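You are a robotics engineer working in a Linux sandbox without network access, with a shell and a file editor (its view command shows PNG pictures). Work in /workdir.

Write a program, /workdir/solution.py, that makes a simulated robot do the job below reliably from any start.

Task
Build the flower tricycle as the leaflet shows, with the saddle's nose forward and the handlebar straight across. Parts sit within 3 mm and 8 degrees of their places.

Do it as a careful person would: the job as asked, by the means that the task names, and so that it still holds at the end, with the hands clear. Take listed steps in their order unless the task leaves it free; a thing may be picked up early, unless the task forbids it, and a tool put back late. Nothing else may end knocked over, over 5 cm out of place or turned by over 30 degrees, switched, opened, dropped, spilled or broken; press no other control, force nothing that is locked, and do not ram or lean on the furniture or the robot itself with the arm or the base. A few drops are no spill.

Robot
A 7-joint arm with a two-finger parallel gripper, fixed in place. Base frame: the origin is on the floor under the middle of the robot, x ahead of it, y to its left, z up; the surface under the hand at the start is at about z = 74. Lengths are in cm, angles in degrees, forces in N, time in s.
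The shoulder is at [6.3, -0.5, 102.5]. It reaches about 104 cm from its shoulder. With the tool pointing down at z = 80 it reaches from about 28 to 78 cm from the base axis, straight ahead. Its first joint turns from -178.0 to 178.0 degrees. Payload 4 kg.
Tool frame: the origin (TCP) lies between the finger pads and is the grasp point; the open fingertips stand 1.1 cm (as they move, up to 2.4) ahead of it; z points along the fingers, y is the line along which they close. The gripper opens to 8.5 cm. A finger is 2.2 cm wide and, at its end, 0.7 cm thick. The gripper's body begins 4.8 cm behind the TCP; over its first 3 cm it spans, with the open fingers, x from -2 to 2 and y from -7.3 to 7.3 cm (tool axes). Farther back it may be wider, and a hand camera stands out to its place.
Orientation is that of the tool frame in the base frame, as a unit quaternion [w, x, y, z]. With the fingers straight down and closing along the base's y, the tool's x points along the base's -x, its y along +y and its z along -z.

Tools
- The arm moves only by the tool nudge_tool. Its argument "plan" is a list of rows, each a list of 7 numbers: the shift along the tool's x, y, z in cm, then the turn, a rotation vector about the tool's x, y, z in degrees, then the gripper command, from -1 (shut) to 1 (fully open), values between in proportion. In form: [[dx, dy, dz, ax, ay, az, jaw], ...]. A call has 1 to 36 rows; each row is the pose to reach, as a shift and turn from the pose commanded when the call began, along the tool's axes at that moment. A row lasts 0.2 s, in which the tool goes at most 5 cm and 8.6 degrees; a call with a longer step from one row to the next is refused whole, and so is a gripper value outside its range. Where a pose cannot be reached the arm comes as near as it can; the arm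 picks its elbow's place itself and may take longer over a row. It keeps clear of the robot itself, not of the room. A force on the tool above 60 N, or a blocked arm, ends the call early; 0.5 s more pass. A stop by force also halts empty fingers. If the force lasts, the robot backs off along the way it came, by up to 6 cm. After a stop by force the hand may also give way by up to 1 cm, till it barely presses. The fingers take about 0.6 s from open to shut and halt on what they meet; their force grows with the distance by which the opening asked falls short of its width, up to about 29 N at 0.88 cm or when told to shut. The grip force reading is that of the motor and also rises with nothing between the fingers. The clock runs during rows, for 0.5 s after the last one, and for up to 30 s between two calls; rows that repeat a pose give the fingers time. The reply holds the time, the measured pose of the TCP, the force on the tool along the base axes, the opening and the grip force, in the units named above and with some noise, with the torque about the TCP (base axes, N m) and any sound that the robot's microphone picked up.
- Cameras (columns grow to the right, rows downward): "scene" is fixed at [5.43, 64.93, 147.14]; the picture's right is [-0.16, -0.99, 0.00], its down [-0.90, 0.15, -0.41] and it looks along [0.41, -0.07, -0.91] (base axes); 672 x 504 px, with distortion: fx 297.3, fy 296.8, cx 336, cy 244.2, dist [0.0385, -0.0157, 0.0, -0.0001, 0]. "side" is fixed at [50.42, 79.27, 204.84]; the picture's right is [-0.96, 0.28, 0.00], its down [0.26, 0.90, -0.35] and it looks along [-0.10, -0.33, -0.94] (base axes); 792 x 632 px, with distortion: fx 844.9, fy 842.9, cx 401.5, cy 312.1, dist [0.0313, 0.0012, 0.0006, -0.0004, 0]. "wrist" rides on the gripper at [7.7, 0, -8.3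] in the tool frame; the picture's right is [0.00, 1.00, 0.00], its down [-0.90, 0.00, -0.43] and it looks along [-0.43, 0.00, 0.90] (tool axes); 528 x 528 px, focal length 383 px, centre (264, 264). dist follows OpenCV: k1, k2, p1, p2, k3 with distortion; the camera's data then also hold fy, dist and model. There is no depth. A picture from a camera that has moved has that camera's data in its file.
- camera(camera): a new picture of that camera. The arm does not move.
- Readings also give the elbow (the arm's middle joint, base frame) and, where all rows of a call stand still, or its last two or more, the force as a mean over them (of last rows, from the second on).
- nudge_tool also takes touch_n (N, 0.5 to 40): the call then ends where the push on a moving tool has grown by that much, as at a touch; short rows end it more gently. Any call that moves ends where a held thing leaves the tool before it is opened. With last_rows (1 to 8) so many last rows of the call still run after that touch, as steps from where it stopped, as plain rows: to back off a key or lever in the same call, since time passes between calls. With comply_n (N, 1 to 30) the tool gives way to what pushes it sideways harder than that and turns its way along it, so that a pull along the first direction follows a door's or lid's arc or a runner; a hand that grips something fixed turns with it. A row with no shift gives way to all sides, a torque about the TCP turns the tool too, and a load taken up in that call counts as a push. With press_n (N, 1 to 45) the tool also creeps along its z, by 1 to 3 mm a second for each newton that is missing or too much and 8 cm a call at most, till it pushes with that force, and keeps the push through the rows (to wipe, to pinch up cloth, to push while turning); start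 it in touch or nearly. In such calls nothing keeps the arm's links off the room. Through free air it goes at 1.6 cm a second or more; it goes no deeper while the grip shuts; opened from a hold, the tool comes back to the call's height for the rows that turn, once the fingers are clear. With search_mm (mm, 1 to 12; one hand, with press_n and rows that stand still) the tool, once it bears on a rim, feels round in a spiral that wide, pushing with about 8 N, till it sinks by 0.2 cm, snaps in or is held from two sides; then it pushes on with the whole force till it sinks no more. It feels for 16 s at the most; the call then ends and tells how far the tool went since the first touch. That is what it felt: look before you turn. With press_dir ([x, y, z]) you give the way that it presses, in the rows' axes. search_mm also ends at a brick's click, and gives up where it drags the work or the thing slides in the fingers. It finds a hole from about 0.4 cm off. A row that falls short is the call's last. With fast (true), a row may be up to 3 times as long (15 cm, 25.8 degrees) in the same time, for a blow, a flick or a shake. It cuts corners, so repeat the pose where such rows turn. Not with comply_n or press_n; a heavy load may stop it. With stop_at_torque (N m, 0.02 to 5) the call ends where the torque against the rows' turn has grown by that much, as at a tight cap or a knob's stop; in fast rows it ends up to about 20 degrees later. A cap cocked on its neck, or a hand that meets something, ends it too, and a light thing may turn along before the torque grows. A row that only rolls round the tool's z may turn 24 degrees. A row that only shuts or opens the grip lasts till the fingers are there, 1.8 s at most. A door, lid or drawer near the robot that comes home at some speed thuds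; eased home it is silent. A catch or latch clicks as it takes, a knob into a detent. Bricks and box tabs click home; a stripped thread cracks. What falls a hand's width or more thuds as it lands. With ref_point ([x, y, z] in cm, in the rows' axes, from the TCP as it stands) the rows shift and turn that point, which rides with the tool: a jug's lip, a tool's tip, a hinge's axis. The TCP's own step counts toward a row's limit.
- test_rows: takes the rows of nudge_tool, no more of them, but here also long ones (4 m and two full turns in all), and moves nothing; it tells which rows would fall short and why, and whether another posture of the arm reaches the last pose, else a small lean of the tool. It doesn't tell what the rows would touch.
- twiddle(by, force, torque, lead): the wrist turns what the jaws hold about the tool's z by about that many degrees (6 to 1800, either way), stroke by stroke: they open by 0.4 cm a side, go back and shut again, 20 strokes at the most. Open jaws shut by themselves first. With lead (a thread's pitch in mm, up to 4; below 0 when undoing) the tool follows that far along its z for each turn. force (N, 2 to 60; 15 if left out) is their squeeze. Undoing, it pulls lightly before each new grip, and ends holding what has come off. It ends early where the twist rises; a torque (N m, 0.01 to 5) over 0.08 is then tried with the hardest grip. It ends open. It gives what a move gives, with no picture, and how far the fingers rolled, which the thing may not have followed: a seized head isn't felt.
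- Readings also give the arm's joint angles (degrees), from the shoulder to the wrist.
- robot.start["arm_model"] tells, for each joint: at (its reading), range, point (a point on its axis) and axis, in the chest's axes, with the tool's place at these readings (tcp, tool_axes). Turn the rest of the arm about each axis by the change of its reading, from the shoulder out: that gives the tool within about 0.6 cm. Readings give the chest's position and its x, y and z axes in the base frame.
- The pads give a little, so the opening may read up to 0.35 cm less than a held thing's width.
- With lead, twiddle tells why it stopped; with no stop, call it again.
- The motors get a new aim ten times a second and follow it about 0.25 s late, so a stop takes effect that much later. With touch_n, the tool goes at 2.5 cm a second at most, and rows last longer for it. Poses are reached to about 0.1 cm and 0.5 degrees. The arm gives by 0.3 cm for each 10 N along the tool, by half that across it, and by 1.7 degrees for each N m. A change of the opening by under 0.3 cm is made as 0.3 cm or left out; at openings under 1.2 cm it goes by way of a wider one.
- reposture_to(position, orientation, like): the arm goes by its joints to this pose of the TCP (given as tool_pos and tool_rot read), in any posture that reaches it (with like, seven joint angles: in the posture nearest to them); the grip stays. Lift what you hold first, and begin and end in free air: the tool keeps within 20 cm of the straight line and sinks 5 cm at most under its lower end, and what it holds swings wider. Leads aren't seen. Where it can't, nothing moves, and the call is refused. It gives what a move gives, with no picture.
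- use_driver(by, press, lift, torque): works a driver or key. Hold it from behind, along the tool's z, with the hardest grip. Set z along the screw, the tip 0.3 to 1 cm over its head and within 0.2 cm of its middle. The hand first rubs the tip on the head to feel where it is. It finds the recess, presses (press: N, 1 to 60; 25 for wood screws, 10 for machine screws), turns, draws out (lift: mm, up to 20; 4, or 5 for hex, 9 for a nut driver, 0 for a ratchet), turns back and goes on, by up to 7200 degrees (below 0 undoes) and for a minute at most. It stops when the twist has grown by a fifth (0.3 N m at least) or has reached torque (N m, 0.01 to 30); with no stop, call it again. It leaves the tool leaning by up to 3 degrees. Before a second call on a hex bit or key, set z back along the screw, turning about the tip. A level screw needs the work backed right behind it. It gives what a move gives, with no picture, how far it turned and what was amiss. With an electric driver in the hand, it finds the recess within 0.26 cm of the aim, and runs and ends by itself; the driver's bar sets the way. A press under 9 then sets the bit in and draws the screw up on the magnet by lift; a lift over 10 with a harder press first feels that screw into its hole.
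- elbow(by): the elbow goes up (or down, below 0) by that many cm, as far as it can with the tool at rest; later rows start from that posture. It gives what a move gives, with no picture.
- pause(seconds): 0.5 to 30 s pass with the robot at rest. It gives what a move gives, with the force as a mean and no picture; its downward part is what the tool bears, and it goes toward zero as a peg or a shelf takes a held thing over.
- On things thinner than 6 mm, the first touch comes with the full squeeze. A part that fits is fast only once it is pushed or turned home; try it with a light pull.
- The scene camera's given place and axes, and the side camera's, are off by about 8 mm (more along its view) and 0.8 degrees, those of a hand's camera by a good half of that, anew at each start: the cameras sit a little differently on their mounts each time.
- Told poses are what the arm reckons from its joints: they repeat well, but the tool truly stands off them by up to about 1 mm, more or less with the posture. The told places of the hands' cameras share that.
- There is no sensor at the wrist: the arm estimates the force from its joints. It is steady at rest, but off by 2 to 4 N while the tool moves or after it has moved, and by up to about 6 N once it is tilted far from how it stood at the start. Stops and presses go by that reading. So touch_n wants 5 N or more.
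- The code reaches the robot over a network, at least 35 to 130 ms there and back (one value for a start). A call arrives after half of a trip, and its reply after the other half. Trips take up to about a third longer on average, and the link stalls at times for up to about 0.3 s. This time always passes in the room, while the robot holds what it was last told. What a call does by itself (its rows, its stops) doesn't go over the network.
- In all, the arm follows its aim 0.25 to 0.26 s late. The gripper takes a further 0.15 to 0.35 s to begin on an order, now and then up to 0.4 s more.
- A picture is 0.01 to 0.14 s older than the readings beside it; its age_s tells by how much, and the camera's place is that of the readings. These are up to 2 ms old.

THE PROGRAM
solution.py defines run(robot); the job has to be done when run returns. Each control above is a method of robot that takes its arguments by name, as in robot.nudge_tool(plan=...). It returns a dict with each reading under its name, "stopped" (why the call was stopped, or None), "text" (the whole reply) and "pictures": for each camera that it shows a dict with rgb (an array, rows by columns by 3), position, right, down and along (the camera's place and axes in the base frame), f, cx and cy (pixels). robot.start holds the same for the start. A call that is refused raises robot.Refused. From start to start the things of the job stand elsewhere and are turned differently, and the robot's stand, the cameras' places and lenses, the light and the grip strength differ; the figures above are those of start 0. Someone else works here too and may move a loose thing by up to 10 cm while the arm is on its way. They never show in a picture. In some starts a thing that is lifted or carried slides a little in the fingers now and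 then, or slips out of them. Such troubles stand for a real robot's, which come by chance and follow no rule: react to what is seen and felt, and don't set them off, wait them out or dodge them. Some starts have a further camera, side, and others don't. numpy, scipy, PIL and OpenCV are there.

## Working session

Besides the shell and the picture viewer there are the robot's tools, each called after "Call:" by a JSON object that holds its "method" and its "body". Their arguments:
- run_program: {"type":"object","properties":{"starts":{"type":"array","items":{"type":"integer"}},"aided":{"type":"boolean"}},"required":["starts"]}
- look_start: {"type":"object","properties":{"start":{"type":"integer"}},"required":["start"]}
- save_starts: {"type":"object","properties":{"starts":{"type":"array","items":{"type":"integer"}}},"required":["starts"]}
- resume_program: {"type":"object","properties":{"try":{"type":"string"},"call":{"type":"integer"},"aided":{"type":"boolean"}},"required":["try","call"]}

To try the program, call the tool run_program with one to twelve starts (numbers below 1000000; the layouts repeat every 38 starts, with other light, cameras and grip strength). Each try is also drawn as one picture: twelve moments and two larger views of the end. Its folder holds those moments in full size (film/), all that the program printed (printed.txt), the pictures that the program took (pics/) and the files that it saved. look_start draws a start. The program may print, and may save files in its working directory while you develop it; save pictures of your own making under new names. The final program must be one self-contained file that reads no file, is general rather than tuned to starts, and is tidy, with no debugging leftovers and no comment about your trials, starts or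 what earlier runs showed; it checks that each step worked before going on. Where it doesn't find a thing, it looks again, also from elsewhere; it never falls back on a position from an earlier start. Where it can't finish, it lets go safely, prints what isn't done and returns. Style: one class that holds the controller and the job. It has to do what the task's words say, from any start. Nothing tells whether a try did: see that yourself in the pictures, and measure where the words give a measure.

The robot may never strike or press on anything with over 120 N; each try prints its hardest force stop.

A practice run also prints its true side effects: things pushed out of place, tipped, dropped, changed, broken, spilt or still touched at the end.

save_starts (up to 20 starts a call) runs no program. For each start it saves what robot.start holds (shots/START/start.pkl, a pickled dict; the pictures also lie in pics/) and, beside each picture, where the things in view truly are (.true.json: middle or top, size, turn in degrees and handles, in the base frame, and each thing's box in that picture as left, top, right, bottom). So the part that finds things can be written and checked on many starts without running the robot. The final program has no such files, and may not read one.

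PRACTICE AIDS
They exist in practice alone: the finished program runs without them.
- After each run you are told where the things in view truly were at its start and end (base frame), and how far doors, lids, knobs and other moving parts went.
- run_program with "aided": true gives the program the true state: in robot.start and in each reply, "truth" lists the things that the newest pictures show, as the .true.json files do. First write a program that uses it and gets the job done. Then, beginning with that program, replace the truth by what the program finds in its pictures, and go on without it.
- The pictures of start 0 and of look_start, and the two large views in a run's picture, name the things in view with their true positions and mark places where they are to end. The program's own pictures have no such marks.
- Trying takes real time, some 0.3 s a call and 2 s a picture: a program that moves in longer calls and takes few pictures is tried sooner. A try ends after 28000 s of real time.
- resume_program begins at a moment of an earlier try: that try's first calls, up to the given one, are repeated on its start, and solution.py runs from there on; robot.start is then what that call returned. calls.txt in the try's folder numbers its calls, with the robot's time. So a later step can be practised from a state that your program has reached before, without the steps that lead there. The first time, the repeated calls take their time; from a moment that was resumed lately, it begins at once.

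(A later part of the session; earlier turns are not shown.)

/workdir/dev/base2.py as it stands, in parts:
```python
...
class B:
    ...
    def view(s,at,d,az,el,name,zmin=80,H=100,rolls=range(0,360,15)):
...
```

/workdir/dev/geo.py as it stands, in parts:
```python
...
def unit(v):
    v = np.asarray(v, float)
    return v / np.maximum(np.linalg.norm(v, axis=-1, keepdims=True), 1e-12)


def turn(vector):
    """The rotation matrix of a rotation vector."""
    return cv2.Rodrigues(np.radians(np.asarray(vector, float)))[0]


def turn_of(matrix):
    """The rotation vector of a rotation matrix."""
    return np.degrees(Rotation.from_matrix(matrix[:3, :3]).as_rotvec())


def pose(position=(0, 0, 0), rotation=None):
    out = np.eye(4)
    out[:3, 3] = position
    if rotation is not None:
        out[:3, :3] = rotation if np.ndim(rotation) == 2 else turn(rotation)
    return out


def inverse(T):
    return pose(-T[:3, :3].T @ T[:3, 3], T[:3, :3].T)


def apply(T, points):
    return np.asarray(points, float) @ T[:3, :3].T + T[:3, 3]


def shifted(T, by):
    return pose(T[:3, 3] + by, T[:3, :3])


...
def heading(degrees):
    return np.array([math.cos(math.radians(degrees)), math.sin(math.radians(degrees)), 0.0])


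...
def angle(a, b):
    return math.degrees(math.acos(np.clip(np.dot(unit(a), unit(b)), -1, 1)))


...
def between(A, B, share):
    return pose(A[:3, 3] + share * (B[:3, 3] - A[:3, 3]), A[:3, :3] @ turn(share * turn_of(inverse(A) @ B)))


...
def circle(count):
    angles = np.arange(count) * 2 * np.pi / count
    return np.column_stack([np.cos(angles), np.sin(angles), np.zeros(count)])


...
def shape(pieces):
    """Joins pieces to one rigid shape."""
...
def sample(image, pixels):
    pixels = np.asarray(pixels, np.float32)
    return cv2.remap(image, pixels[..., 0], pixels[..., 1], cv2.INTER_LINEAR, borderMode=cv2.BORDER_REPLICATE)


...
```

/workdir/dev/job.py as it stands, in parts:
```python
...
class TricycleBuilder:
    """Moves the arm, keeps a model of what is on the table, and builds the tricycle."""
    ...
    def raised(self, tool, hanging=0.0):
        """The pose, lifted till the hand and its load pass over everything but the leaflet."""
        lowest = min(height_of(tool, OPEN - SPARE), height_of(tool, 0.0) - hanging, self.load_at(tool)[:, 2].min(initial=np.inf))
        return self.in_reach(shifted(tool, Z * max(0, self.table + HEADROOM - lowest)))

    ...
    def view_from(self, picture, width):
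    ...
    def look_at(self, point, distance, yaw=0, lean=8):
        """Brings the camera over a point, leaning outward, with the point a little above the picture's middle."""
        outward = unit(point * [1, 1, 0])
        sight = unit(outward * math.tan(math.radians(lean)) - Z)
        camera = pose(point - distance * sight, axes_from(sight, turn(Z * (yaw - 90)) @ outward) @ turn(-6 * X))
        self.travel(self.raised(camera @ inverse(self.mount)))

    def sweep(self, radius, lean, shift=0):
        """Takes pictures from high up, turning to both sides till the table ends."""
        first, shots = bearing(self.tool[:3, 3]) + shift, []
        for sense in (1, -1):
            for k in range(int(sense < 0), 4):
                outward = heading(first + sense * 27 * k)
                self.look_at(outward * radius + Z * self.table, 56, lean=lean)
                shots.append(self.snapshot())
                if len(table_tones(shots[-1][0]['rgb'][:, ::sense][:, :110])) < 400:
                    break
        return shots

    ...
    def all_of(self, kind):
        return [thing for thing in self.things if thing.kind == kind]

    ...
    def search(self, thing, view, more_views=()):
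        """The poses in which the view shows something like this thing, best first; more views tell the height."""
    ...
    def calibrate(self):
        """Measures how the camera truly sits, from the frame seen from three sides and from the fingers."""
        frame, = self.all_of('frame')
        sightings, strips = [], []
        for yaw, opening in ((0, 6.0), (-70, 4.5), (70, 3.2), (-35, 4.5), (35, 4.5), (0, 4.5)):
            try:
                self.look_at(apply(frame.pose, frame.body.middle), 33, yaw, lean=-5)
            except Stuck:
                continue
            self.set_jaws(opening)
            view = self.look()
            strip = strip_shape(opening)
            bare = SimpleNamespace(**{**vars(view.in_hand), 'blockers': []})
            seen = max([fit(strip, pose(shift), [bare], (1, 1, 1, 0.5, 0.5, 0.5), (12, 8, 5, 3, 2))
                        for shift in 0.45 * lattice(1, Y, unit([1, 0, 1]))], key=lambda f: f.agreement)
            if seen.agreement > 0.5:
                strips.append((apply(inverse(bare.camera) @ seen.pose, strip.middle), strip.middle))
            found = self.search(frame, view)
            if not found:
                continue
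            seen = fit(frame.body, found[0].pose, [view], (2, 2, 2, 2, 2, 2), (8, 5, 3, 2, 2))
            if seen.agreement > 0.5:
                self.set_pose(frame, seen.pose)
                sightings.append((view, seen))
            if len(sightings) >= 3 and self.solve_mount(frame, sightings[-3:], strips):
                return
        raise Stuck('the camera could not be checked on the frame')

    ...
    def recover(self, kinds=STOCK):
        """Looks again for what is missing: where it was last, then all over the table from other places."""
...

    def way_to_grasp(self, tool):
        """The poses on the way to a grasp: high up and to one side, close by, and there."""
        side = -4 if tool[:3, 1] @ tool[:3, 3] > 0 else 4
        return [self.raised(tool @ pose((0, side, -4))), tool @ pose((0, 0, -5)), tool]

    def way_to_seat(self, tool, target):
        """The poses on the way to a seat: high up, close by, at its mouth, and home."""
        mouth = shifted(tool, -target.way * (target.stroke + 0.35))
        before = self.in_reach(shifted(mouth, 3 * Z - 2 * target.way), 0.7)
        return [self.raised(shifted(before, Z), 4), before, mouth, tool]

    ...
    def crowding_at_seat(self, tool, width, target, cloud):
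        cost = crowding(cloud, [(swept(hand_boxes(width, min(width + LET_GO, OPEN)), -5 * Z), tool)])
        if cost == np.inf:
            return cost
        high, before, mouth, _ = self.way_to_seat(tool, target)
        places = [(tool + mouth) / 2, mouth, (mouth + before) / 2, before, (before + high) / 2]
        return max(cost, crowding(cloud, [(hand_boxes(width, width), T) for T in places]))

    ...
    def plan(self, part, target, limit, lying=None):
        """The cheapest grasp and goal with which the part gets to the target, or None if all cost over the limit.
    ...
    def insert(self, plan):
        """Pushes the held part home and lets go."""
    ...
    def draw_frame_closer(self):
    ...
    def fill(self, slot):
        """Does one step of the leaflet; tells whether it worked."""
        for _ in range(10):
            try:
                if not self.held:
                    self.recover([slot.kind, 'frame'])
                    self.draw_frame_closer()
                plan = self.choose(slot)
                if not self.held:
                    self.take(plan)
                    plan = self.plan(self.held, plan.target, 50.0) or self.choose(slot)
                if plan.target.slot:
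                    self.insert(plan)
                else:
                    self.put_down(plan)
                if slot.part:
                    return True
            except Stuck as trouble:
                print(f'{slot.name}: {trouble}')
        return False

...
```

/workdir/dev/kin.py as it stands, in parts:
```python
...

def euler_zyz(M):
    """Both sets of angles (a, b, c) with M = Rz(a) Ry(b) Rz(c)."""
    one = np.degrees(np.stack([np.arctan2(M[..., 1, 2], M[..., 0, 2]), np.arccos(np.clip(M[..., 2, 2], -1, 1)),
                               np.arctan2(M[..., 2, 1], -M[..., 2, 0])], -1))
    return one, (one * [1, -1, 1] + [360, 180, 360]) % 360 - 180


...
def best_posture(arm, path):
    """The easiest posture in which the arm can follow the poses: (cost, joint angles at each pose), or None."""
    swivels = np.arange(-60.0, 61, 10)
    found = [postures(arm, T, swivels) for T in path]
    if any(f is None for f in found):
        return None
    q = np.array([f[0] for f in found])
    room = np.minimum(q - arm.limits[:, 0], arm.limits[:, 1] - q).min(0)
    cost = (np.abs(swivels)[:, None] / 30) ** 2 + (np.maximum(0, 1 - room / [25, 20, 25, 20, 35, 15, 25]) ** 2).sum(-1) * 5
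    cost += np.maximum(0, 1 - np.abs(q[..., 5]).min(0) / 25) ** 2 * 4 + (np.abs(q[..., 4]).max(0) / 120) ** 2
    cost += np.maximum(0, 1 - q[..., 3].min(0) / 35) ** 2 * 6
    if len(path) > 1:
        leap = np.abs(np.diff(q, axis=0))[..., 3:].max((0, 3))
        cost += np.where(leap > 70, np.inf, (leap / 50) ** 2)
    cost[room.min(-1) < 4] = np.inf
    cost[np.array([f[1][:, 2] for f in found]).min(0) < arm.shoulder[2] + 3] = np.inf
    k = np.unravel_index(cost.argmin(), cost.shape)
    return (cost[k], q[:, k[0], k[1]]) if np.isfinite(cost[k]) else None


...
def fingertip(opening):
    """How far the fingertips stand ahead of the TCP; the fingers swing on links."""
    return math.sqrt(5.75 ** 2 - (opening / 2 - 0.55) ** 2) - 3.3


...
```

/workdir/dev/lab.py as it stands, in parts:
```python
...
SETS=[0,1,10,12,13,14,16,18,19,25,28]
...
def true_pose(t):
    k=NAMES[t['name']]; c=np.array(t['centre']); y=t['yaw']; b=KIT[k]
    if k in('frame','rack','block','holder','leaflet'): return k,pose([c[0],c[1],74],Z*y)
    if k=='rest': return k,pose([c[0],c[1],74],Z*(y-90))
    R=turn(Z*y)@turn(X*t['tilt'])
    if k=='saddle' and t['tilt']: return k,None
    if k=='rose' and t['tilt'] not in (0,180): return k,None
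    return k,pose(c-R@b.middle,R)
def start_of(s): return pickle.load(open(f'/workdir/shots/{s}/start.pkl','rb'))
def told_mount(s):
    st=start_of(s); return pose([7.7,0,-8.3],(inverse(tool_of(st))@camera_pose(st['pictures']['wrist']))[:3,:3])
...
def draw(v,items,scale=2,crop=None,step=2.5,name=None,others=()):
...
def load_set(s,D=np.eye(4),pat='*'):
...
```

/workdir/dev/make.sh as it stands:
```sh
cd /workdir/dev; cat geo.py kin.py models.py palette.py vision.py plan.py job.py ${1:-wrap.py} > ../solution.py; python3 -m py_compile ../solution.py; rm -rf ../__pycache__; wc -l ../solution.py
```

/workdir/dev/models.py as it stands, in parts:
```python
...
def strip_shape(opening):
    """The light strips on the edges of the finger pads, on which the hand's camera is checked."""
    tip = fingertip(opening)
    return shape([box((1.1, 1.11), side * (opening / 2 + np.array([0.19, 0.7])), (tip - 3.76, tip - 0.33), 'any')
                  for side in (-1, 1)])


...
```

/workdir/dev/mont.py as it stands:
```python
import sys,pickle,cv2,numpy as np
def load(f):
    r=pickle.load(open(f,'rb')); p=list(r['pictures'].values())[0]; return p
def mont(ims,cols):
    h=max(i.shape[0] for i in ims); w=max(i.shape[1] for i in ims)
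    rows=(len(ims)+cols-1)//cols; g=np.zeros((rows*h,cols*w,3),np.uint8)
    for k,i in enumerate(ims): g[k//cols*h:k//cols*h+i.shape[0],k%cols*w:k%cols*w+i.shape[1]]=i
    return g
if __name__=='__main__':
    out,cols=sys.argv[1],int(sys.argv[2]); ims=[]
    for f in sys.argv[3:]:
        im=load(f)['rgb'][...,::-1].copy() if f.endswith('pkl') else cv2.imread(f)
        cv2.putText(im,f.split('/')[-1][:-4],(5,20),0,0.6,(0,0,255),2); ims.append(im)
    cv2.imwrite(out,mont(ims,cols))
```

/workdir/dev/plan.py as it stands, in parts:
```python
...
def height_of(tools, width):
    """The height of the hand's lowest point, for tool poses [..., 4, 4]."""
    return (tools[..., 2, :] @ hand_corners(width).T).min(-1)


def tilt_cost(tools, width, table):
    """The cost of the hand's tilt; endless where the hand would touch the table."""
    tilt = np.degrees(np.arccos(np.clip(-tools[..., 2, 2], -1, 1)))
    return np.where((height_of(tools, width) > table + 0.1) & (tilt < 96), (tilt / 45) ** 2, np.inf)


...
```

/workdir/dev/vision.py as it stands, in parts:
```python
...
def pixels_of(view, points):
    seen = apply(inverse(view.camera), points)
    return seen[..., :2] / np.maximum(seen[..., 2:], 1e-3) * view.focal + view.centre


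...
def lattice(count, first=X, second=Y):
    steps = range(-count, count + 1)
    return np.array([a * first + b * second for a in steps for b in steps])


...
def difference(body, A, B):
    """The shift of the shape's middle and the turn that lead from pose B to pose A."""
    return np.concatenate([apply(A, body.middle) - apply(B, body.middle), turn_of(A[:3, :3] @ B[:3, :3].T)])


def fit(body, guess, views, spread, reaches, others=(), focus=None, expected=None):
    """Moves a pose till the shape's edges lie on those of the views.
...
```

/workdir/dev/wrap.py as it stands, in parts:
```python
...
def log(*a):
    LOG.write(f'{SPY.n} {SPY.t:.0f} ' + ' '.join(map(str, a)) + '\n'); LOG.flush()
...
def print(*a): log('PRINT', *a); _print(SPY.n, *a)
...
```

```bash
cd /workdir; ls runs/010_start17/film runs/009_start0/film; python3 - <<'E'
import cv2,glob,sys,pickle,numpy as np
sys.path.insert(0,'dev')
from mont import mont
fs=[sorted(glob.glob('runs/010_start17/film/*'))[k] for k in (0,8)]+[sorted(glob.glob('runs/009_start0/film/*'))[k] for k in (3,5)]+[sorted(glob.glob('runs/009_start33/film/*'))[0]]+[sorted(glob.glob('runs/010_start18/film/*'))[1]]
cv2.imwrite('pics/a.png',mont([cv2.resize(cv2.imread(f),(560,420)) for f in fs],3))
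for f in sorted(glob.glob('data/v0/s*.pkl')):
    r=pickle.load(open(f,'rb'))['last']; print(r['tool_pos'],r['joint angles'],r['elbow'])
print([ (s,pickle.load(open(f'shots/{s}/start.pkl','rb'))['pictures']['scene']['position'].round().tolist()) for s in (0,1,10,14,16,17,18,19,25,28,33)])
E
```

```text
runs/009_start0/film:
00_0s.png
01_8s.png
02_8s.png
03_14s.png
04_14s.png
05_25s.png
06_25s.png
07_31s.png
08_31s.png
09_38s.png
10_38s.png
11_40s.png

runs/010_start17/film:
00_0s.png
01_0s.png
02_8s.png
03_8s.png
04_8s.png
05_8s.png
06_15s.png
07_15s.png
08_15s.png
09_15s.png
10_16s.png
11_16s.png
[34.04, -34.06, 114.78] [-53.6, -5.7, 0.8, 102.7, -6.9, 49.8, 12.4] [3.1, 3.02, 144.41]
[45.83, -14.95, 114.82] [-22.0, -7.8, 0.6, 104.2, -3.4, 50.3, 6.0] [0.5, 1.61, 144.2]
[47.54, 7.54, 114.85] [11.6, -8.5, 0.7, 104.9, 1.4, 49.8, -2.6] [0.01, -1.79, 144.08]
[38.99, 28.33, 114.85] [45.7, -6.5, 2.0, 103.2, 5.8, 50.2, -10.1] [2.99, -3.79, 144.29]
[21.92, 42.93, 114.82] [68.6, -3.1, -4.4, 100.2, 6.9, 50.0, -12.8] [5.7, -2.4, 144.52]
[4.22, 47.98, 114.83] [81.7, 0.2, -14.0, 97.1, 7.7, 49.7, -13.8] [6.51, -0.11, 144.6]
[(0, [5.0, 65.0, 147.0]), (1, [5.0, 64.0, 147.0]), (10, [6.0, 65.0, 131.0]), (14, [40.0, -64.0, 147.0]), (16, [40.0, 65.0, 131.0]), (17, [22.0, 65.0, 131.0]), (18, [6.0, -64.0, 132.0]), (19, [40.0, 64.0, 131.0]), (25, [40.0, 65.0, 131.0]), (28, [40.0, 64.0, 147.0]), (33, [5.0, 65.0, 147.0])]
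```

View /workdir/pics/a.png

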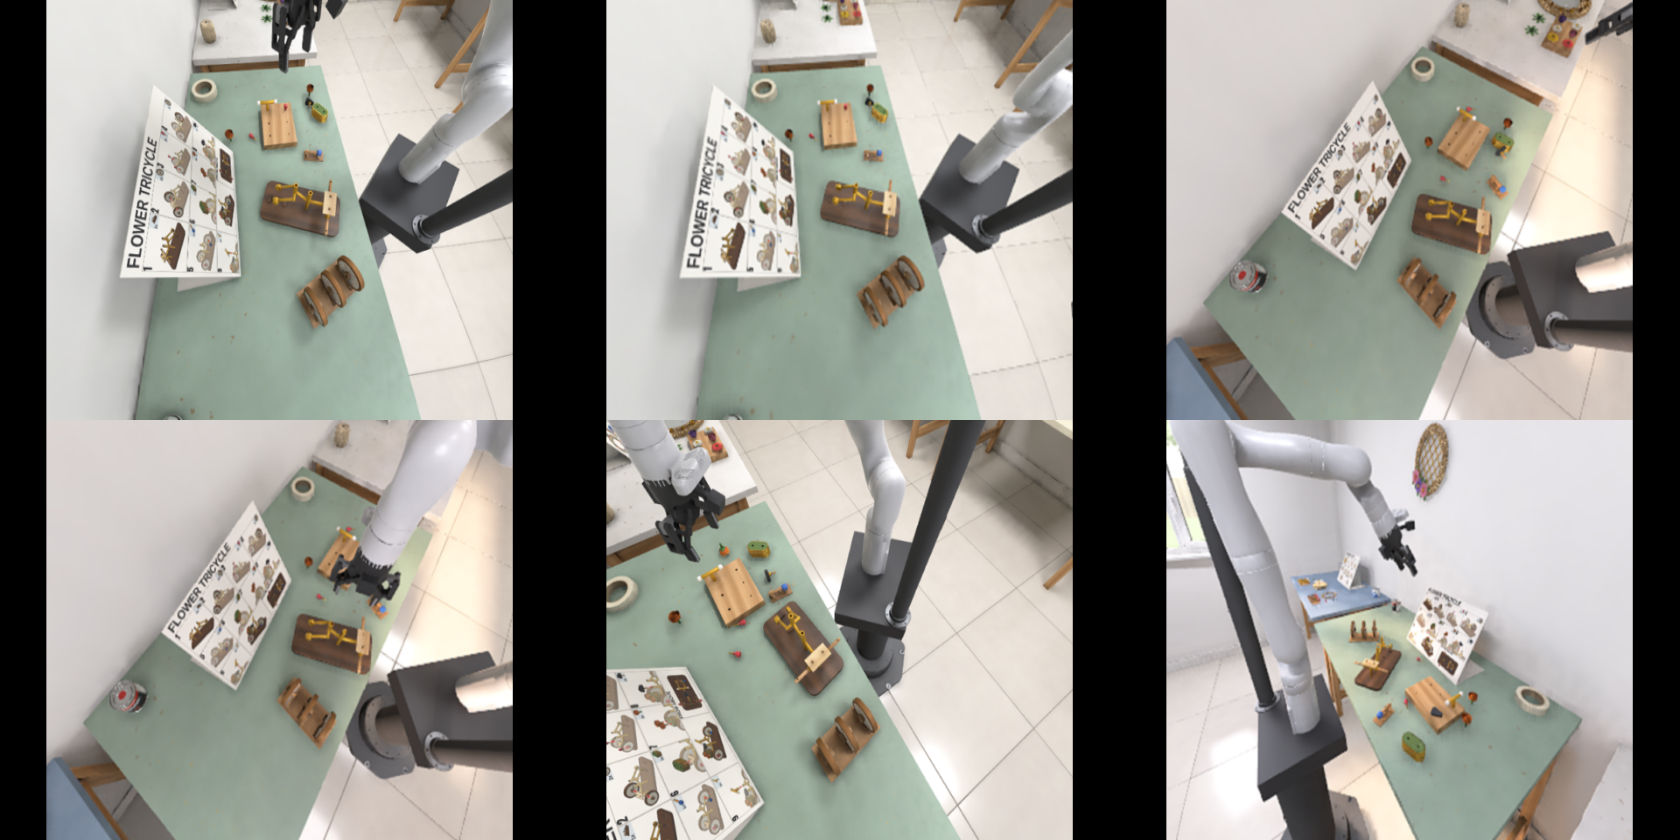

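```bash
cd /workdir; python3 - <<'E'
import cv2,glob,sys,pickle,numpy as np
sys.path.insert(0,'dev')
from mont import mont
def ray(p,u,v): return np.array(p['along'])+np.array(p['right'])*(u-p['cx'])/p['f']+np.array(p['down'])*(v-p['cy'])/p['f']
p=pickle.load(open('shots/0/start.pkl','rb'))['pictures']['side']
for uv in [(615,168),(522,115),(446,62),(550,232),(641,183),(600,33)]:
    r=ray(p,*uv); print(uv,(p['position']+r*(74-p['position'][2])/r[2]).round(1))
ims=[]
for s in range(38):
    P=pickle.load(open(f'shots/{s}/start.pkl','rb'))['pictures']
    for k in ('scene','side'):
        if k not in P: continue
        p=P[k]; d=np.array([-4,14,150])-p['position']; z=d@p['along']; u=d@p['right']/z*p['f']+p['cx']; v=d@p['down']/z*p['f']+p['cy']
        if z>0 and -20<u<p['rgb'].shape[1]+20 and -20<v<p['rgb'].shape[0]+20:
            print(s,k,p['position'].round(),round(u),round(v)); im=p['rgb'][...,::-1].copy(); cv2.circle(im,(int(u),int(v)),5,(0,0,255),-1); ims.append(cv2.resize(im,(528,420)))
if ims: cv2.imwrite('pics/a.png',mont(ims[:6],3))
E
```

```text
(615, 168) [-6.9 17.1 74. ]
(522, 115) [ 5.3  2.2 74. ]
(446, 62) [ 15.1 -12.7  74. ]
(550, 232) [ 8.3 25.6 74. ]
(641, 183) [-10.2  21.1  74. ]
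(600, 33) [-14.7 -10.8  74. ]
8 side [ -7.  26. 215.] 567 636
9 side [ 11.  -2. 211.] 91 485
18 scene [  6. -64. 132.] 40 1
18 side [  0.  -4. 209.] 113 632
22 side [  6.  -0. 209.] 135 652
23 side [ 14.   2. 212.] 95 552
36 scene [ 22. -64. 132.] 69 47
```

View /workdir/pics/a.png

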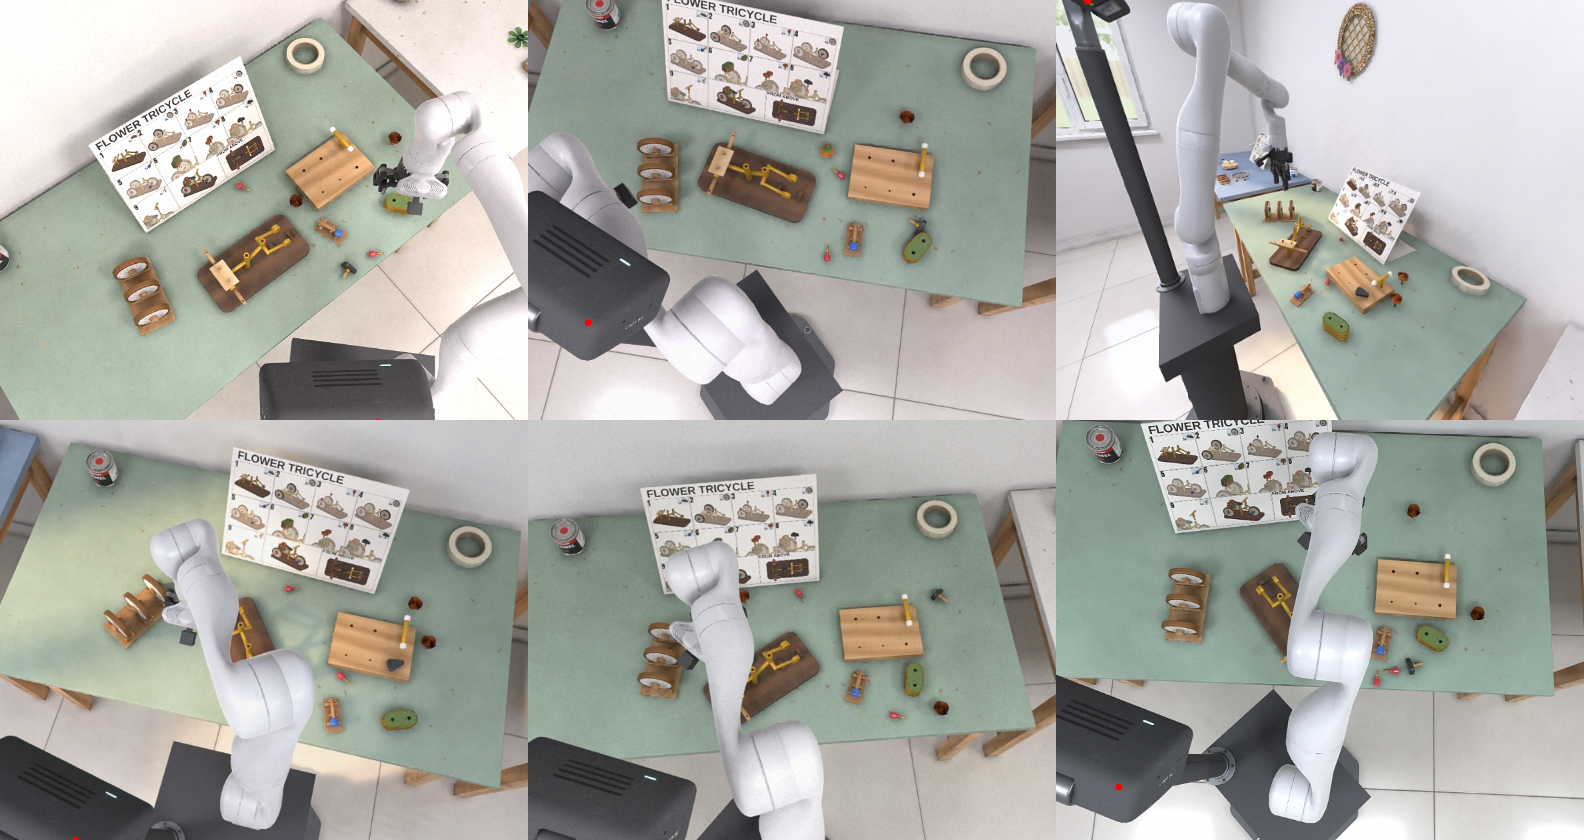

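```bash
cd /workdir; export OMP_NUM_THREADS=1 OPENBLAS_NUM_THREADS=1; cat >> dev/lab.py <<'E'
def states(run):
    out=[]
    with open(f'/workdir/runs/{run}/states.pk','rb') as f:
        while True:
            try: out.append(pickle.load(f))
            except EOFError: return out
_B={}
def restore(st,run):
    s=int(run.split('start')[1])%38
    if s not in _B: _B[s]=TricycleBuilder(SimpleNamespace(start=start_of(s)))
    b=_B[s]
    for k,v in st.items():
        if k not in('n','things','held','slots','truth','picture','png'): setattr(b,k,v)
    b.things=[SimpleNamespace(body=b.kit[t['kind']],**t) for t in st['things']]
    b.held=None if st['held'] is None else b.things[st['held']]
    for sl,i in zip(b.slots,st['slots']): sl.part=None if i is None else b.things[i]
    return b
def shot(st): return {**st['picture'],'rgb':cv2.imdecode(st['png'],1)},st['width']
def at(run,n,back=1):
    S=[s for s in states(run) if s['n']<=n][-back:]; V=[restore(s,run).view_from(*shot(s)) for s in S]; return restore(S[-1],run),V,S[-1]['truth']
def scene(b,v,**k):
    return draw(v,[(t.body,v.tool@t.grip if t is b.held else t.pose) for t in b.things if not t.lost],**k)
E
cat > dev/t10.py <<'E'
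exec(open('/workdir/dev/lab.py').read())
run='010_start18'; S=states(run); D=load('/workdir/data/DV.pkl')[18]; print('DV',D[:3,3],turn_of(D))
print(np.array(S[-1]['camera_offsets']),S[-1]['correction'][:3,3],turn_of(S[-1]['correction']))
ims=[]
for st in S:
    if st['n'] not in (13,16,19): continue
    b=restore(st,run); v=b.view_from(*shot(st)); fr=b.all_of('frame')[0]; op=st['opening']; strip=strip_shape(op)
    bare = SimpleNamespace(**{**vars(v.in_hand), 'blockers': []})
    seen = max([fit(strip, pose(shift), [bare], (1, 1, 1, 0.5, 0.5, 0.5), (12, 8, 5, 3, 2)) for shift in 0.45 * lattice(1, Y, unit([1, 0, 1]))], key=lambda f: f.agreement)
    print(op,'strip',seen.agreement,difference(strip,seen.pose,np.eye(4)))
    f=b.search(fr,v)[0]; s2=fit(fr.body,f.pose,[v],(2,)*6,(8,5,3,2,2)); T=[true_pose(t)[1] for t in st['truth'] if 'frame' in t['name']][0]
    print(s2.agreement,difference(fr.body,s2.pose,T),np.sqrt(np.diag(s2.covariance)),'with DV',difference(fr.body,v.told@D@inverse(v.camera)@s2.pose,T))
    ims.append(draw(v,[(fr.body,s2.pose),(strip,v.tool@seen.pose)],scale=1.25))
cv2.imwrite('/workdir/pics/a.png',mont(ims,3))
E
python3 dev/t10.py
```

```text
DV [0.291 0.49  0.268] [ 0.344 -0.007  0.376]
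[[-0.195  0.001  0.015]
 [-0.2   -0.05   0.045]
 [-0.202 -0.052  0.084]
 [-0.199 -0.004  0.061]
 [-0.154  0.026  0.068]] [ 0.202  0.373 -0.096] [ 0.158  0.256 -0.415]
6.0 strip 0.428402425931665 [ 0.004  0.007  0.438  0.009 -0.069  0.075]
0.8325429470782255 [ 0.219  0.402  0.184 -0.201  0.301 -0.324] [0.016 0.014 0.047 0.166 0.16  0.097] with DV [-0.031  0.017 -0.001 -0.176 -0.047 -0.696]
4.5 strip 0.6363504163568718 [ 0.289 -0.311  0.164 -0.005  0.033  0.145]
0.8068735363504346 [ 0.461 -0.007  0.194  0.115 -0.17  -0.372] [0.017 0.015 0.047 0.169 0.168 0.103] with DV [ 0.007  0.08   0.018 -0.218 -0.342 -0.717]
3.2 strip 0.5532667621706844 [ 0.183 -0.161  0.276  0.047 -0.012  0.077]
0.8418501192253174 [-0.287  0.384  0.239 -0.703  0.163 -0.294] [0.017 0.014 0.049 0.167 0.157 0.105] with DV [-0.033  0.033  0.01  -0.397  0.087 -0.695]
```

View /workdir/pics/a.png

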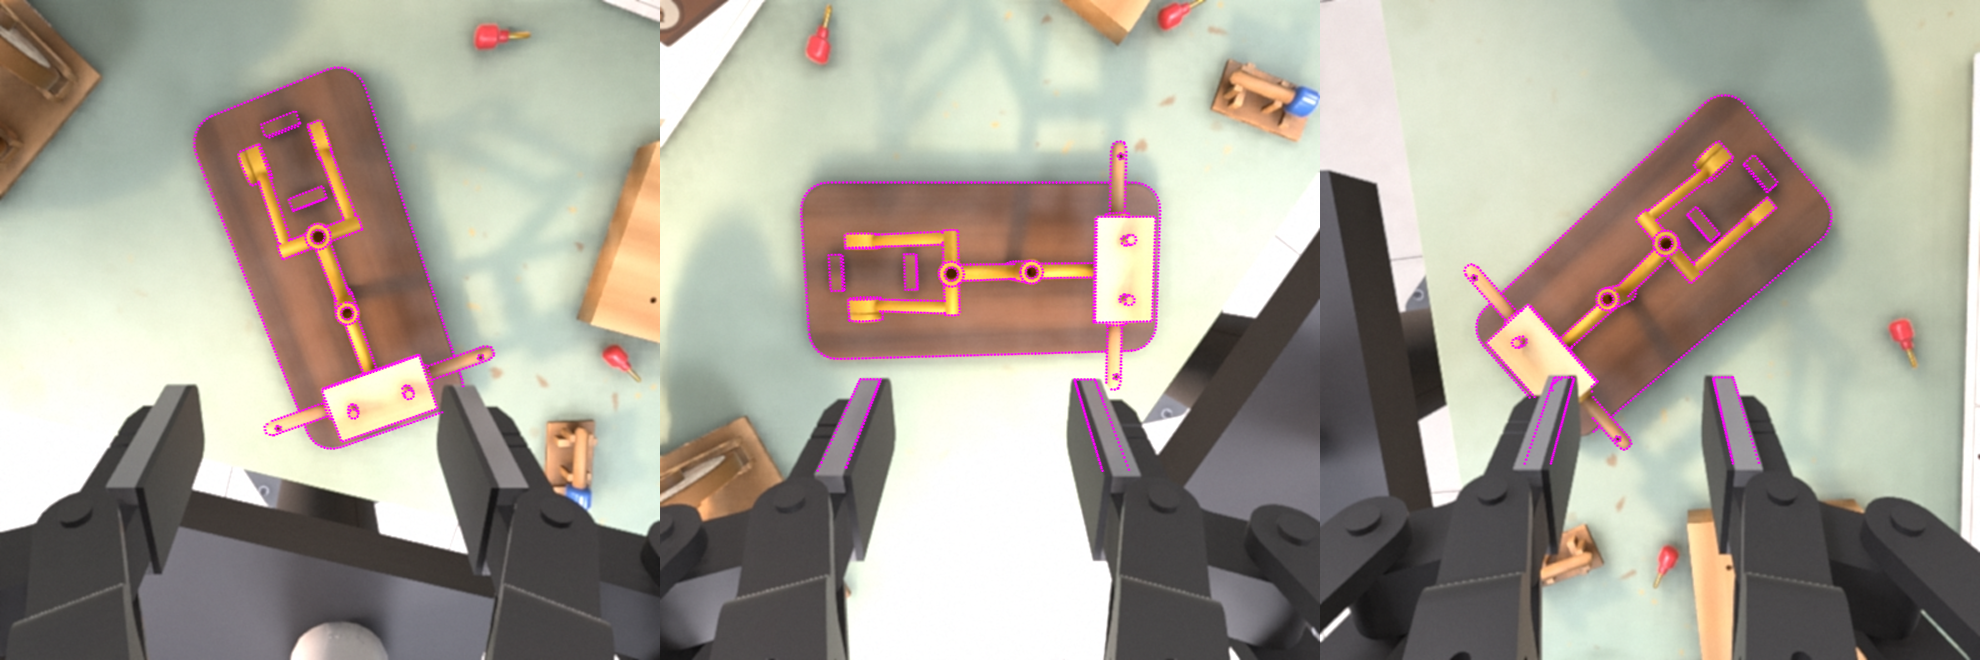

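```bash
cd /workdir; export OMP_NUM_THREADS=1 OPENBLAS_NUM_THREADS=1; cat > dev/t11.py <<'E'
exec(open('/workdir/dev/lab.py').read())
run='010_start18'; S=states(run); D=load('/workdir/data/DV.pkl')[18]
ims=[]
for st in S:
    if st['n'] not in (13,16,19): continue
    b=restore(st,run); b.correction=D; v=b.view_from(*shot(st)); op=st['opening']; strip=strip_shape(op)
    bare = SimpleNamespace(**{**vars(v.in_hand), 'blockers': []})
    f=fit(strip, np.eye(4), [bare], (1, 1, 1, 0.5, 0.5, 0.5), (3,2, 2)); print(op,st['width'],f.agreement,difference(strip,f.pose,np.eye(4)))
    ims.append(draw(bare,[(strip,np.eye(4))],scale=3.5,step=4)[950:1550,200:1700])
cv2.imwrite('/workdir/pics/a.png',mont(ims,1))
E
python3 dev/t11.py; cat dev/cal_strip2.py
```

```text
6.0 6.05 0.7519056944062144 [-0.013  0.043 -0.016 -0.148 -0.123  0.341]
4.5 4.54 0.7517628512125266 [-0.027  0.045 -0.004 -0.101 -0.107  0.315]
3.2 3.24 0.7597130418150373 [-0.051  0.045  0.026 -0.068 -0.072  0.252]
exec(open('/workdir/dev/lab.py').read())
DD=load('/workdir/data/DV.pkl'); out=[]; D2={}
for s in SETS:
    V=load_set(s,DD[s],'c*'); F=[T for k,T in V[0].truth if k=='frame'][0]; b=KIT['frame']; M=told_mount(s)
    Ms=[fit(b,F,[v],[1,1,1,1,1,1],[6,4,3,2,2]) for v in V]; Ms=[inverse(v.camera)@m.pose for v,m in zip(V,Ms)],Ms
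    St=[]
    for v,j in zip(V,(0.5,0.1,-0.3)):
        v2=SimpleNamespace(**{**vars(v),'blockers':[]}); sb=strip_shape((j+1)*4.25+0.04)
        f=max([fit(sb,v.tool@pose(d),[v2],[.3,.3,.3,.05,.05,.05],[8,6,4,3,2],expected=v.tool) for d in[(0,0,0),(0,.15,0),(0,-.15,0),(.2,0,.2),(-.2,0,-.2)]],key=lambda f:f.agreement); St.append(apply(inverse(v.camera)@f.pose,[1.1,0,0]))
    def res(x):
        D=pose(x[:3],x[3:6]); G=shifted(turned(b,F,Z*x[9]),x[6:9]); o=[x[:6]/0.7,x[6:]/[1,1,0.01,1]]
        for v,m in zip(V,Ms[1]): o.append(np.linalg.solve(np.linalg.cholesky(m.covariance+np.diag([.02,.02,.02,.02,.02,.02])**2),difference(b,v.camera@inverse(v.told@D)@G,m.pose)))
        return np.concatenate(o)
    r=least_squares(res,np.zeros(10)); D=pose(r.x[:3],r.x[3:6]); e=apply(M@D,St)-[1.1,0,0]; out.append(e.mean(0)); D2[s]=D
    print(s,np.round([m.agreement for m in Ms[1]],2),r.x.round(2),round(r.cost,1),e.mean(0).round(2),e.std(0).round(2))
print(np.mean(out,0),np.std(out,0)); pickle.dump(D2,open('/workdir/data/DV2.pkl','wb'))
```

View /workdir/pics/a.png

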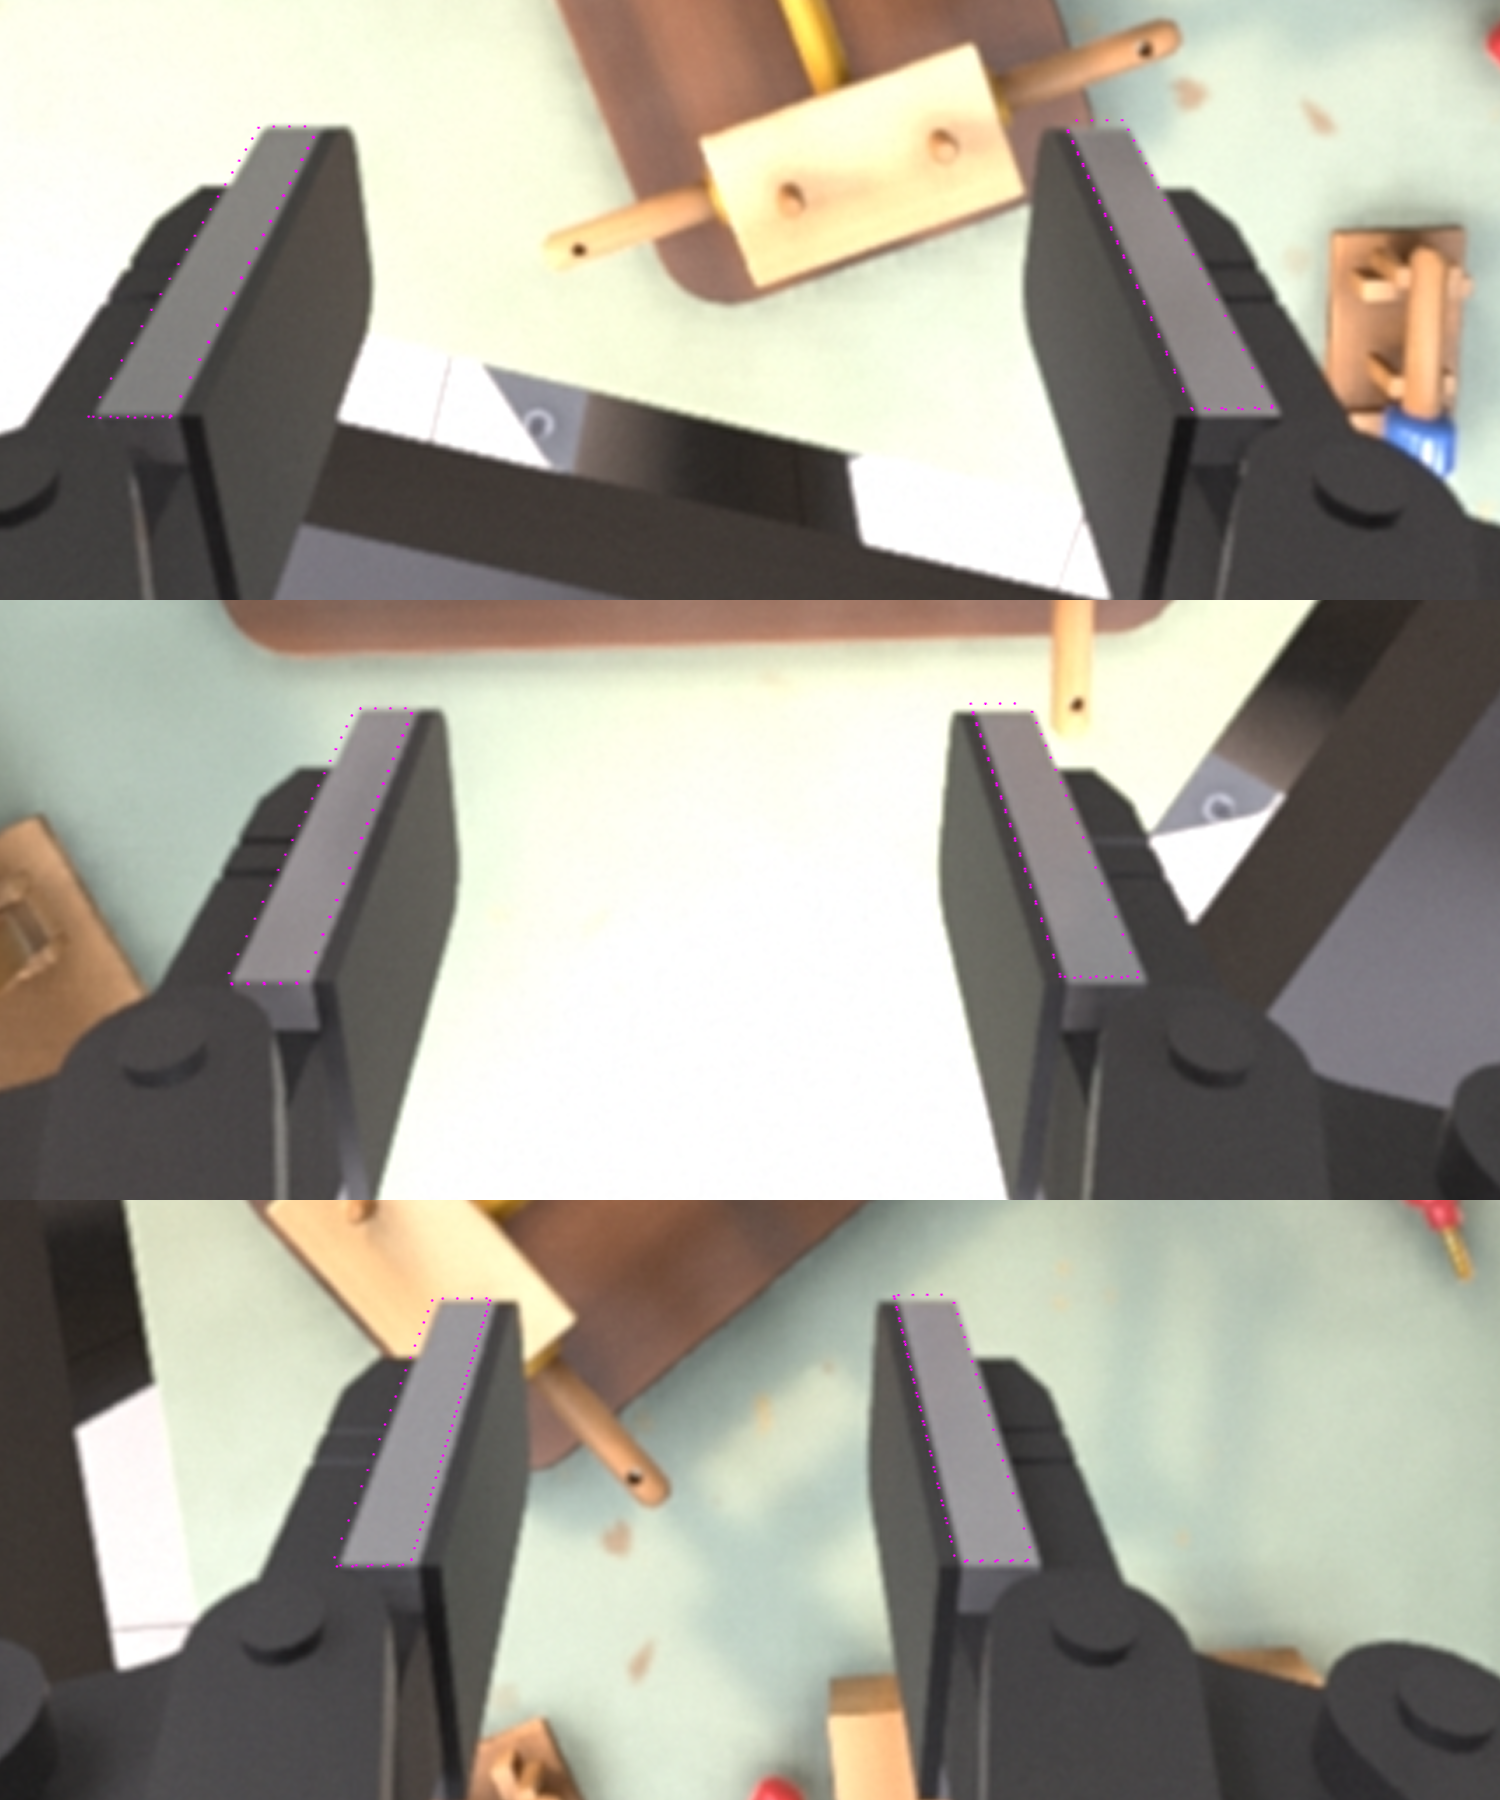

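```bash
cd /workdir; export OMP_NUM_THREADS=1 OPENBLAS_NUM_THREADS=1; cat >> dev/vision.py <<'E'


def find_strips(view, opening):
    """Where the camera sees the fingers' light strips: [(place in its own frame, place in the tool frame)]."""
    strips, tip, bare = strip_shape(opening), fingertip(opening), SimpleNamespace(**{**vars(view), 'blockers': []})
    marks = [(y, z, dy, 0) for y, dy in ((0.19, -1), (0.7, 1)) for z in (1.5, 2.0, 2.5, 3.0, 3.5)]
    marks += [(y, 3.76, 0, 1) for y in (0.3, 0.45, 0.6)]
    pairs = np.array([(1.1, side * (opening / 2 + y + out * dy), tip - z - out * dz)
                      for side in (-1, 1) for y, z, dy, dz in marks for out in (-0.09, 0.09)])
    shifts = np.mgrid[-1.3:1.3:0.08, -1:1:0.07, -1.6:1.6:0.1].reshape(3, -1).T
    light = sample(np.log(view.soft.mean(2) + 10), pixels_of(view, pairs + shifts[:, None]))
    contrast = np.clip(light[:, ::2] - light[:, 1::2], -0.3, 0.3).mean(1) - light[:, ::2].std(1)
    seen = max([fit(strips, pose(shifts[k]), [bare], (1, 1, 1, 0.5, 0.5, 0.7), (4, 3, 2, 2)) for k in contrast.argsort()[-4:]],
               key=lambda f: f.agreement)
    places = [strips.middle + side * 2.5 * Y for side in (-1, 1)]
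    return [(apply(inverse(view.camera) @ seen.pose, p), p) for p in places if seen.agreement > 0.6]
E
cat > dev/t12.py <<'E'
exec(open('/workdir/dev/lab.py').read())
DD=load('/workdir/data/DV.pkl')
for s in SETS:
    V=load_set(s,np.eye(4),'c*'); M=told_mount(s); o=[]
    for v,j in zip(V,(0.5,0.1,-0.3)):
        v.camera=M; t=time.time(); r=find_strips(v,(j+1)*4.25)
        o.append(np.mean([apply(M@DD[s],a)-b for a,b in r],0).round(2) if r else None)
    print(s,*o,'%.1f'%(time.time()-t))
E
python3 dev/t12.py; grep SURVEY runs/010_start18/log.txt
```

```text
0 [ 0.02  0.03 -0.07] [ 0.01  0.03 -0.05] [-0.    0.03 -0.03] 0.1
1 [ 0.01  0.02 -0.02] [ 0.    0.01 -0.02] [-0.01  0.01 -0.  ] 0.1
10 [ 0.01 -0.   -0.  ] [ 0. -0.  0.] [-0.   -0.    0.02] 0.1
12 [-0.    0.05  0.  ] [-0.01  0.04  0.01] [-0.03  0.05  0.03] 0.1
13 [0.01 0.03 0.  ] [0.01 0.03 0.02] [-0.01  0.03  0.03] 0.1
14 [ 0.02  0.   -0.03] [ 0.01 -0.   -0.03] [ 0.01  0.   -0.01] 0.1
16 [ 0.01  0.02 -0.04] [ 0.01  0.02 -0.03] [-0.    0.02 -0.02] 0.1
18 [ 0.01  0.05 -0.04] [ 0.    0.05 -0.03] [-0.01  0.05  0.  ] 0.1
19 [ 0.02  0.01 -0.02] [ 0.01  0.01 -0.01] [-0.    0.01  0.  ] 0.1
25 [-0.    0.01 -0.07] [-0.01  0.   -0.07] [-0.02  0.   -0.05] 0.1
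28 [ 0.01 -0.    0.03] [ 0.   -0.    0.02] [-0.   -0.    0.04] 0.1
28 94 SURVEY table 74.34 [ 0.2   0.37 -0.1 ] leaflet:[75.8  1.6 87.6]0 frame:[41.8  9.9 80.8]0 block:[ 49.7 -20.4  75.6]0 holder:[ 32.9 -29.7  76. ]0 handlebar:[ 53.8 -27.2  77.8]0 wheel:[45.7 38.7 79.4]90 wheel:[51.4 35.7 79.4]90 wheel:[40.3 41.8 79.4]90 rack:[45.7 38.8 75.3]0 axle:[ 31.1 -14.2  76.4]90 rest:[ 30.4 -14.   75.4]0 rose:[ 62.9 -28.9  76.5]0 rose:[ 53.4 -33.6  76.5]0 pin:[61.2  2.4 75.1]90 pin:[ 40.1 -15.2  75.1]90 saddle:[ 45.8 -26.5  76.6]0
```

```bash
cd /workdir; export OMP_NUM_THREADS=1 OPENBLAS_NUM_THREADS=1; python3 - <<'E'
s=open('/workdir/dev/job.py').read()
a=s.index("            strip = strip_shape(opening)"); b=s.index("            found = self.search(frame, view)")
s=s[:a]+"            strips += find_strips(view.in_hand, opening)\n"+s[b:]
s=s.replace("if len(sightings) >= 3 and self.solve_mount","if len(sightings) >= 3 and strips and self.solve_mount")
s=s.replace("""                outward = heading(first + sense * 27 * k)
                self.look_at(outward * radius + Z * self.table, 56, lean=lean)
""","""                try:
                    self.look_at(heading(first + sense * 27 * k) * radius + Z * self.table, 56, lean=lean)
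                except Stuck:
                    break
""")
s=s.replace("""    def way_to_grasp(self, tool):""","""    def lookout(self, tool, point, hanging=0.0):
        \"\"\"The pose, raised, and turned about the closing axis till the camera has the point well in view.\"\"\"
        for _ in range(2):
            _, down, along = apply(inverse(self.raised(tool, hanging) @ self.mount), point)
            off = math.degrees(math.atan2(down, along))
            tool = tool @ pose(rotation=Y * (np.clip(off, -15, 12) - off))
        return self.raised(tool, hanging)

    def way_to_grasp(self, tool):""")
s=s.replace("return [self.raised(tool @ pose((0, side, -4))), tool @ pose((0, 0, -5)), tool]","return [self.lookout(tool @ pose((0, side, -4)), tool[:3, 3]), tool @ pose((0, 0, -5)), tool]")
s=s.replace("return [self.raised(shifted(before, Z), 4), before, mouth, tool]","return [self.lookout(before, tool[:3, 3] - 2 * Z, 4), before, mouth, tool]")
s=s.replace("places = [(tool + mouth) / 2, mouth, (mouth + before) / 2, before, (before + high) / 2]","places = [(tool + mouth) / 2, mouth, (mouth + before) / 2, before, between(before, high, 0.5)]")
s=s.replace("""                if not self.held:
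                    self.recover([slot.kind, 'frame'])
                    self.draw_frame_closer()
""","""                self.recover([slot.kind, 'frame'])
                if not self.held:
                    self.draw_frame_closer()
""")
open('/workdir/dev/job.py','w').write(s)
s=open('/workdir/dev/plan.py').read()
s=s.replace('''    """The cost of the hand's tilt; endless where the hand would touch the table."""''','''    """The cost of the hand's tilt, more where the camera gets low; endless where the hand would touch the table."""''')
s=s.replace("""    return np.where((height_of(tools, width) > table + 0.1) & (tilt < 96), (tilt / 45) ** 2, np.inf)""","""    cost = (tilt / 45) ** 2 + (np.maximum(0, -tools[..., 2, 0] - 0.55) / 0.2) ** 2
    return np.where((height_of(tools, width) > table + 0.1) & (tilt < 96), cost, np.inf)""")
open('/workdir/dev/plan.py','w').write(s)
s=open('/workdir/dev/kin.py').read()
s=s.replace("""def euler_zyz(M):""","""MAST, MAST_HEAD = np.array([-7.0, 17.0]), np.array([-5.0, 17.0, 150.0])  # the pole on the robot's own stand


def mast_room(shoulder, elbows, wrist):
    \"\"\"How much room the arm's links have beside the mast and its head, for each elbow.\"\"\"
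    shares = np.linspace(0, 1, 6)[:, None, None]
    links = np.concatenate([shoulder + shares * (elbows - shoulder), wrist + shares * (elbows - wrist)])
    return np.minimum(np.linalg.norm(links[..., :2] - MAST, axis=-1) - 10, np.linalg.norm(links - MAST_HEAD, axis=-1) - 15).min(0)


def euler_zyz(M):""")
s=s.replace("""    cost[room.min(-1) < 4] = np.inf
""","""    beside = np.min([mast_room(arm.shoulder, f[1], f[2]) for f in found], 0)
    cost += np.where(beside < 0, np.inf, np.maximum(0, 1 - beside / 4) ** 2 * 3)[:, None]
    cost[room.min(-1) < 4] = np.inf
""")
open('/workdir/dev/kin.py','w').write(s)
E
cat > dev/t13.py <<'E'
exec(open('/workdir/dev/t6.py').read().split("if __name__")[0])
b=TricycleBuilder(SimpleNamespace(start=start_of(0)))
for tilt in (-75,-45,-20,0,20,45,75,90):
    T=pose((50,0,82),turn(-Y*tilt)@np.diag([1,-1,-1.])); H=b.lookout(T,T[:3,3]-2*Z,4); s=apply(inverse(H@b.mount),T[:3,3]-2*Z)
    print(tilt,T[2,0].round(2),H[:3,3],round(angle(H[:3,2],-Z)),round(math.degrees(math.atan2(s[1],s[2]))))
E
python3 dev/t13.py;  sh dev/make.sh; timeout 500 python3 dev/t6.py 17 18
```

```text
-75 -0.97 [50.     0.    99.559] 8 -16
-45 -0.71 [50.     0.    99.592] 11 -18
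-20 -0.34 [50.     0.    99.564] 9 -16
0 0.0 [50.     0.    99.424] 0 -10
20 0.34 [50.     0.    99.654] 20 3
45 0.71 [50.     0.    99.609] 36 13
75 0.97 [50.     0.    99.617] 35 12
90 1.0 [50.     0.    99.603] 36 13
1728 ../solution.py
17 21s wh:2 wh:2 pi:1 pi:7(-8,82)P1 wh:1 ax:2 ho:1 ro:1 ro:1 sa:7(-15,75)P1 ha:0
18 18s wh:2 wh:2 pi:6(-15,75) pi:5(-23,68) wh:1 ax:5 ho:1 ro:1 ro:1 sa:1 ha:0
```

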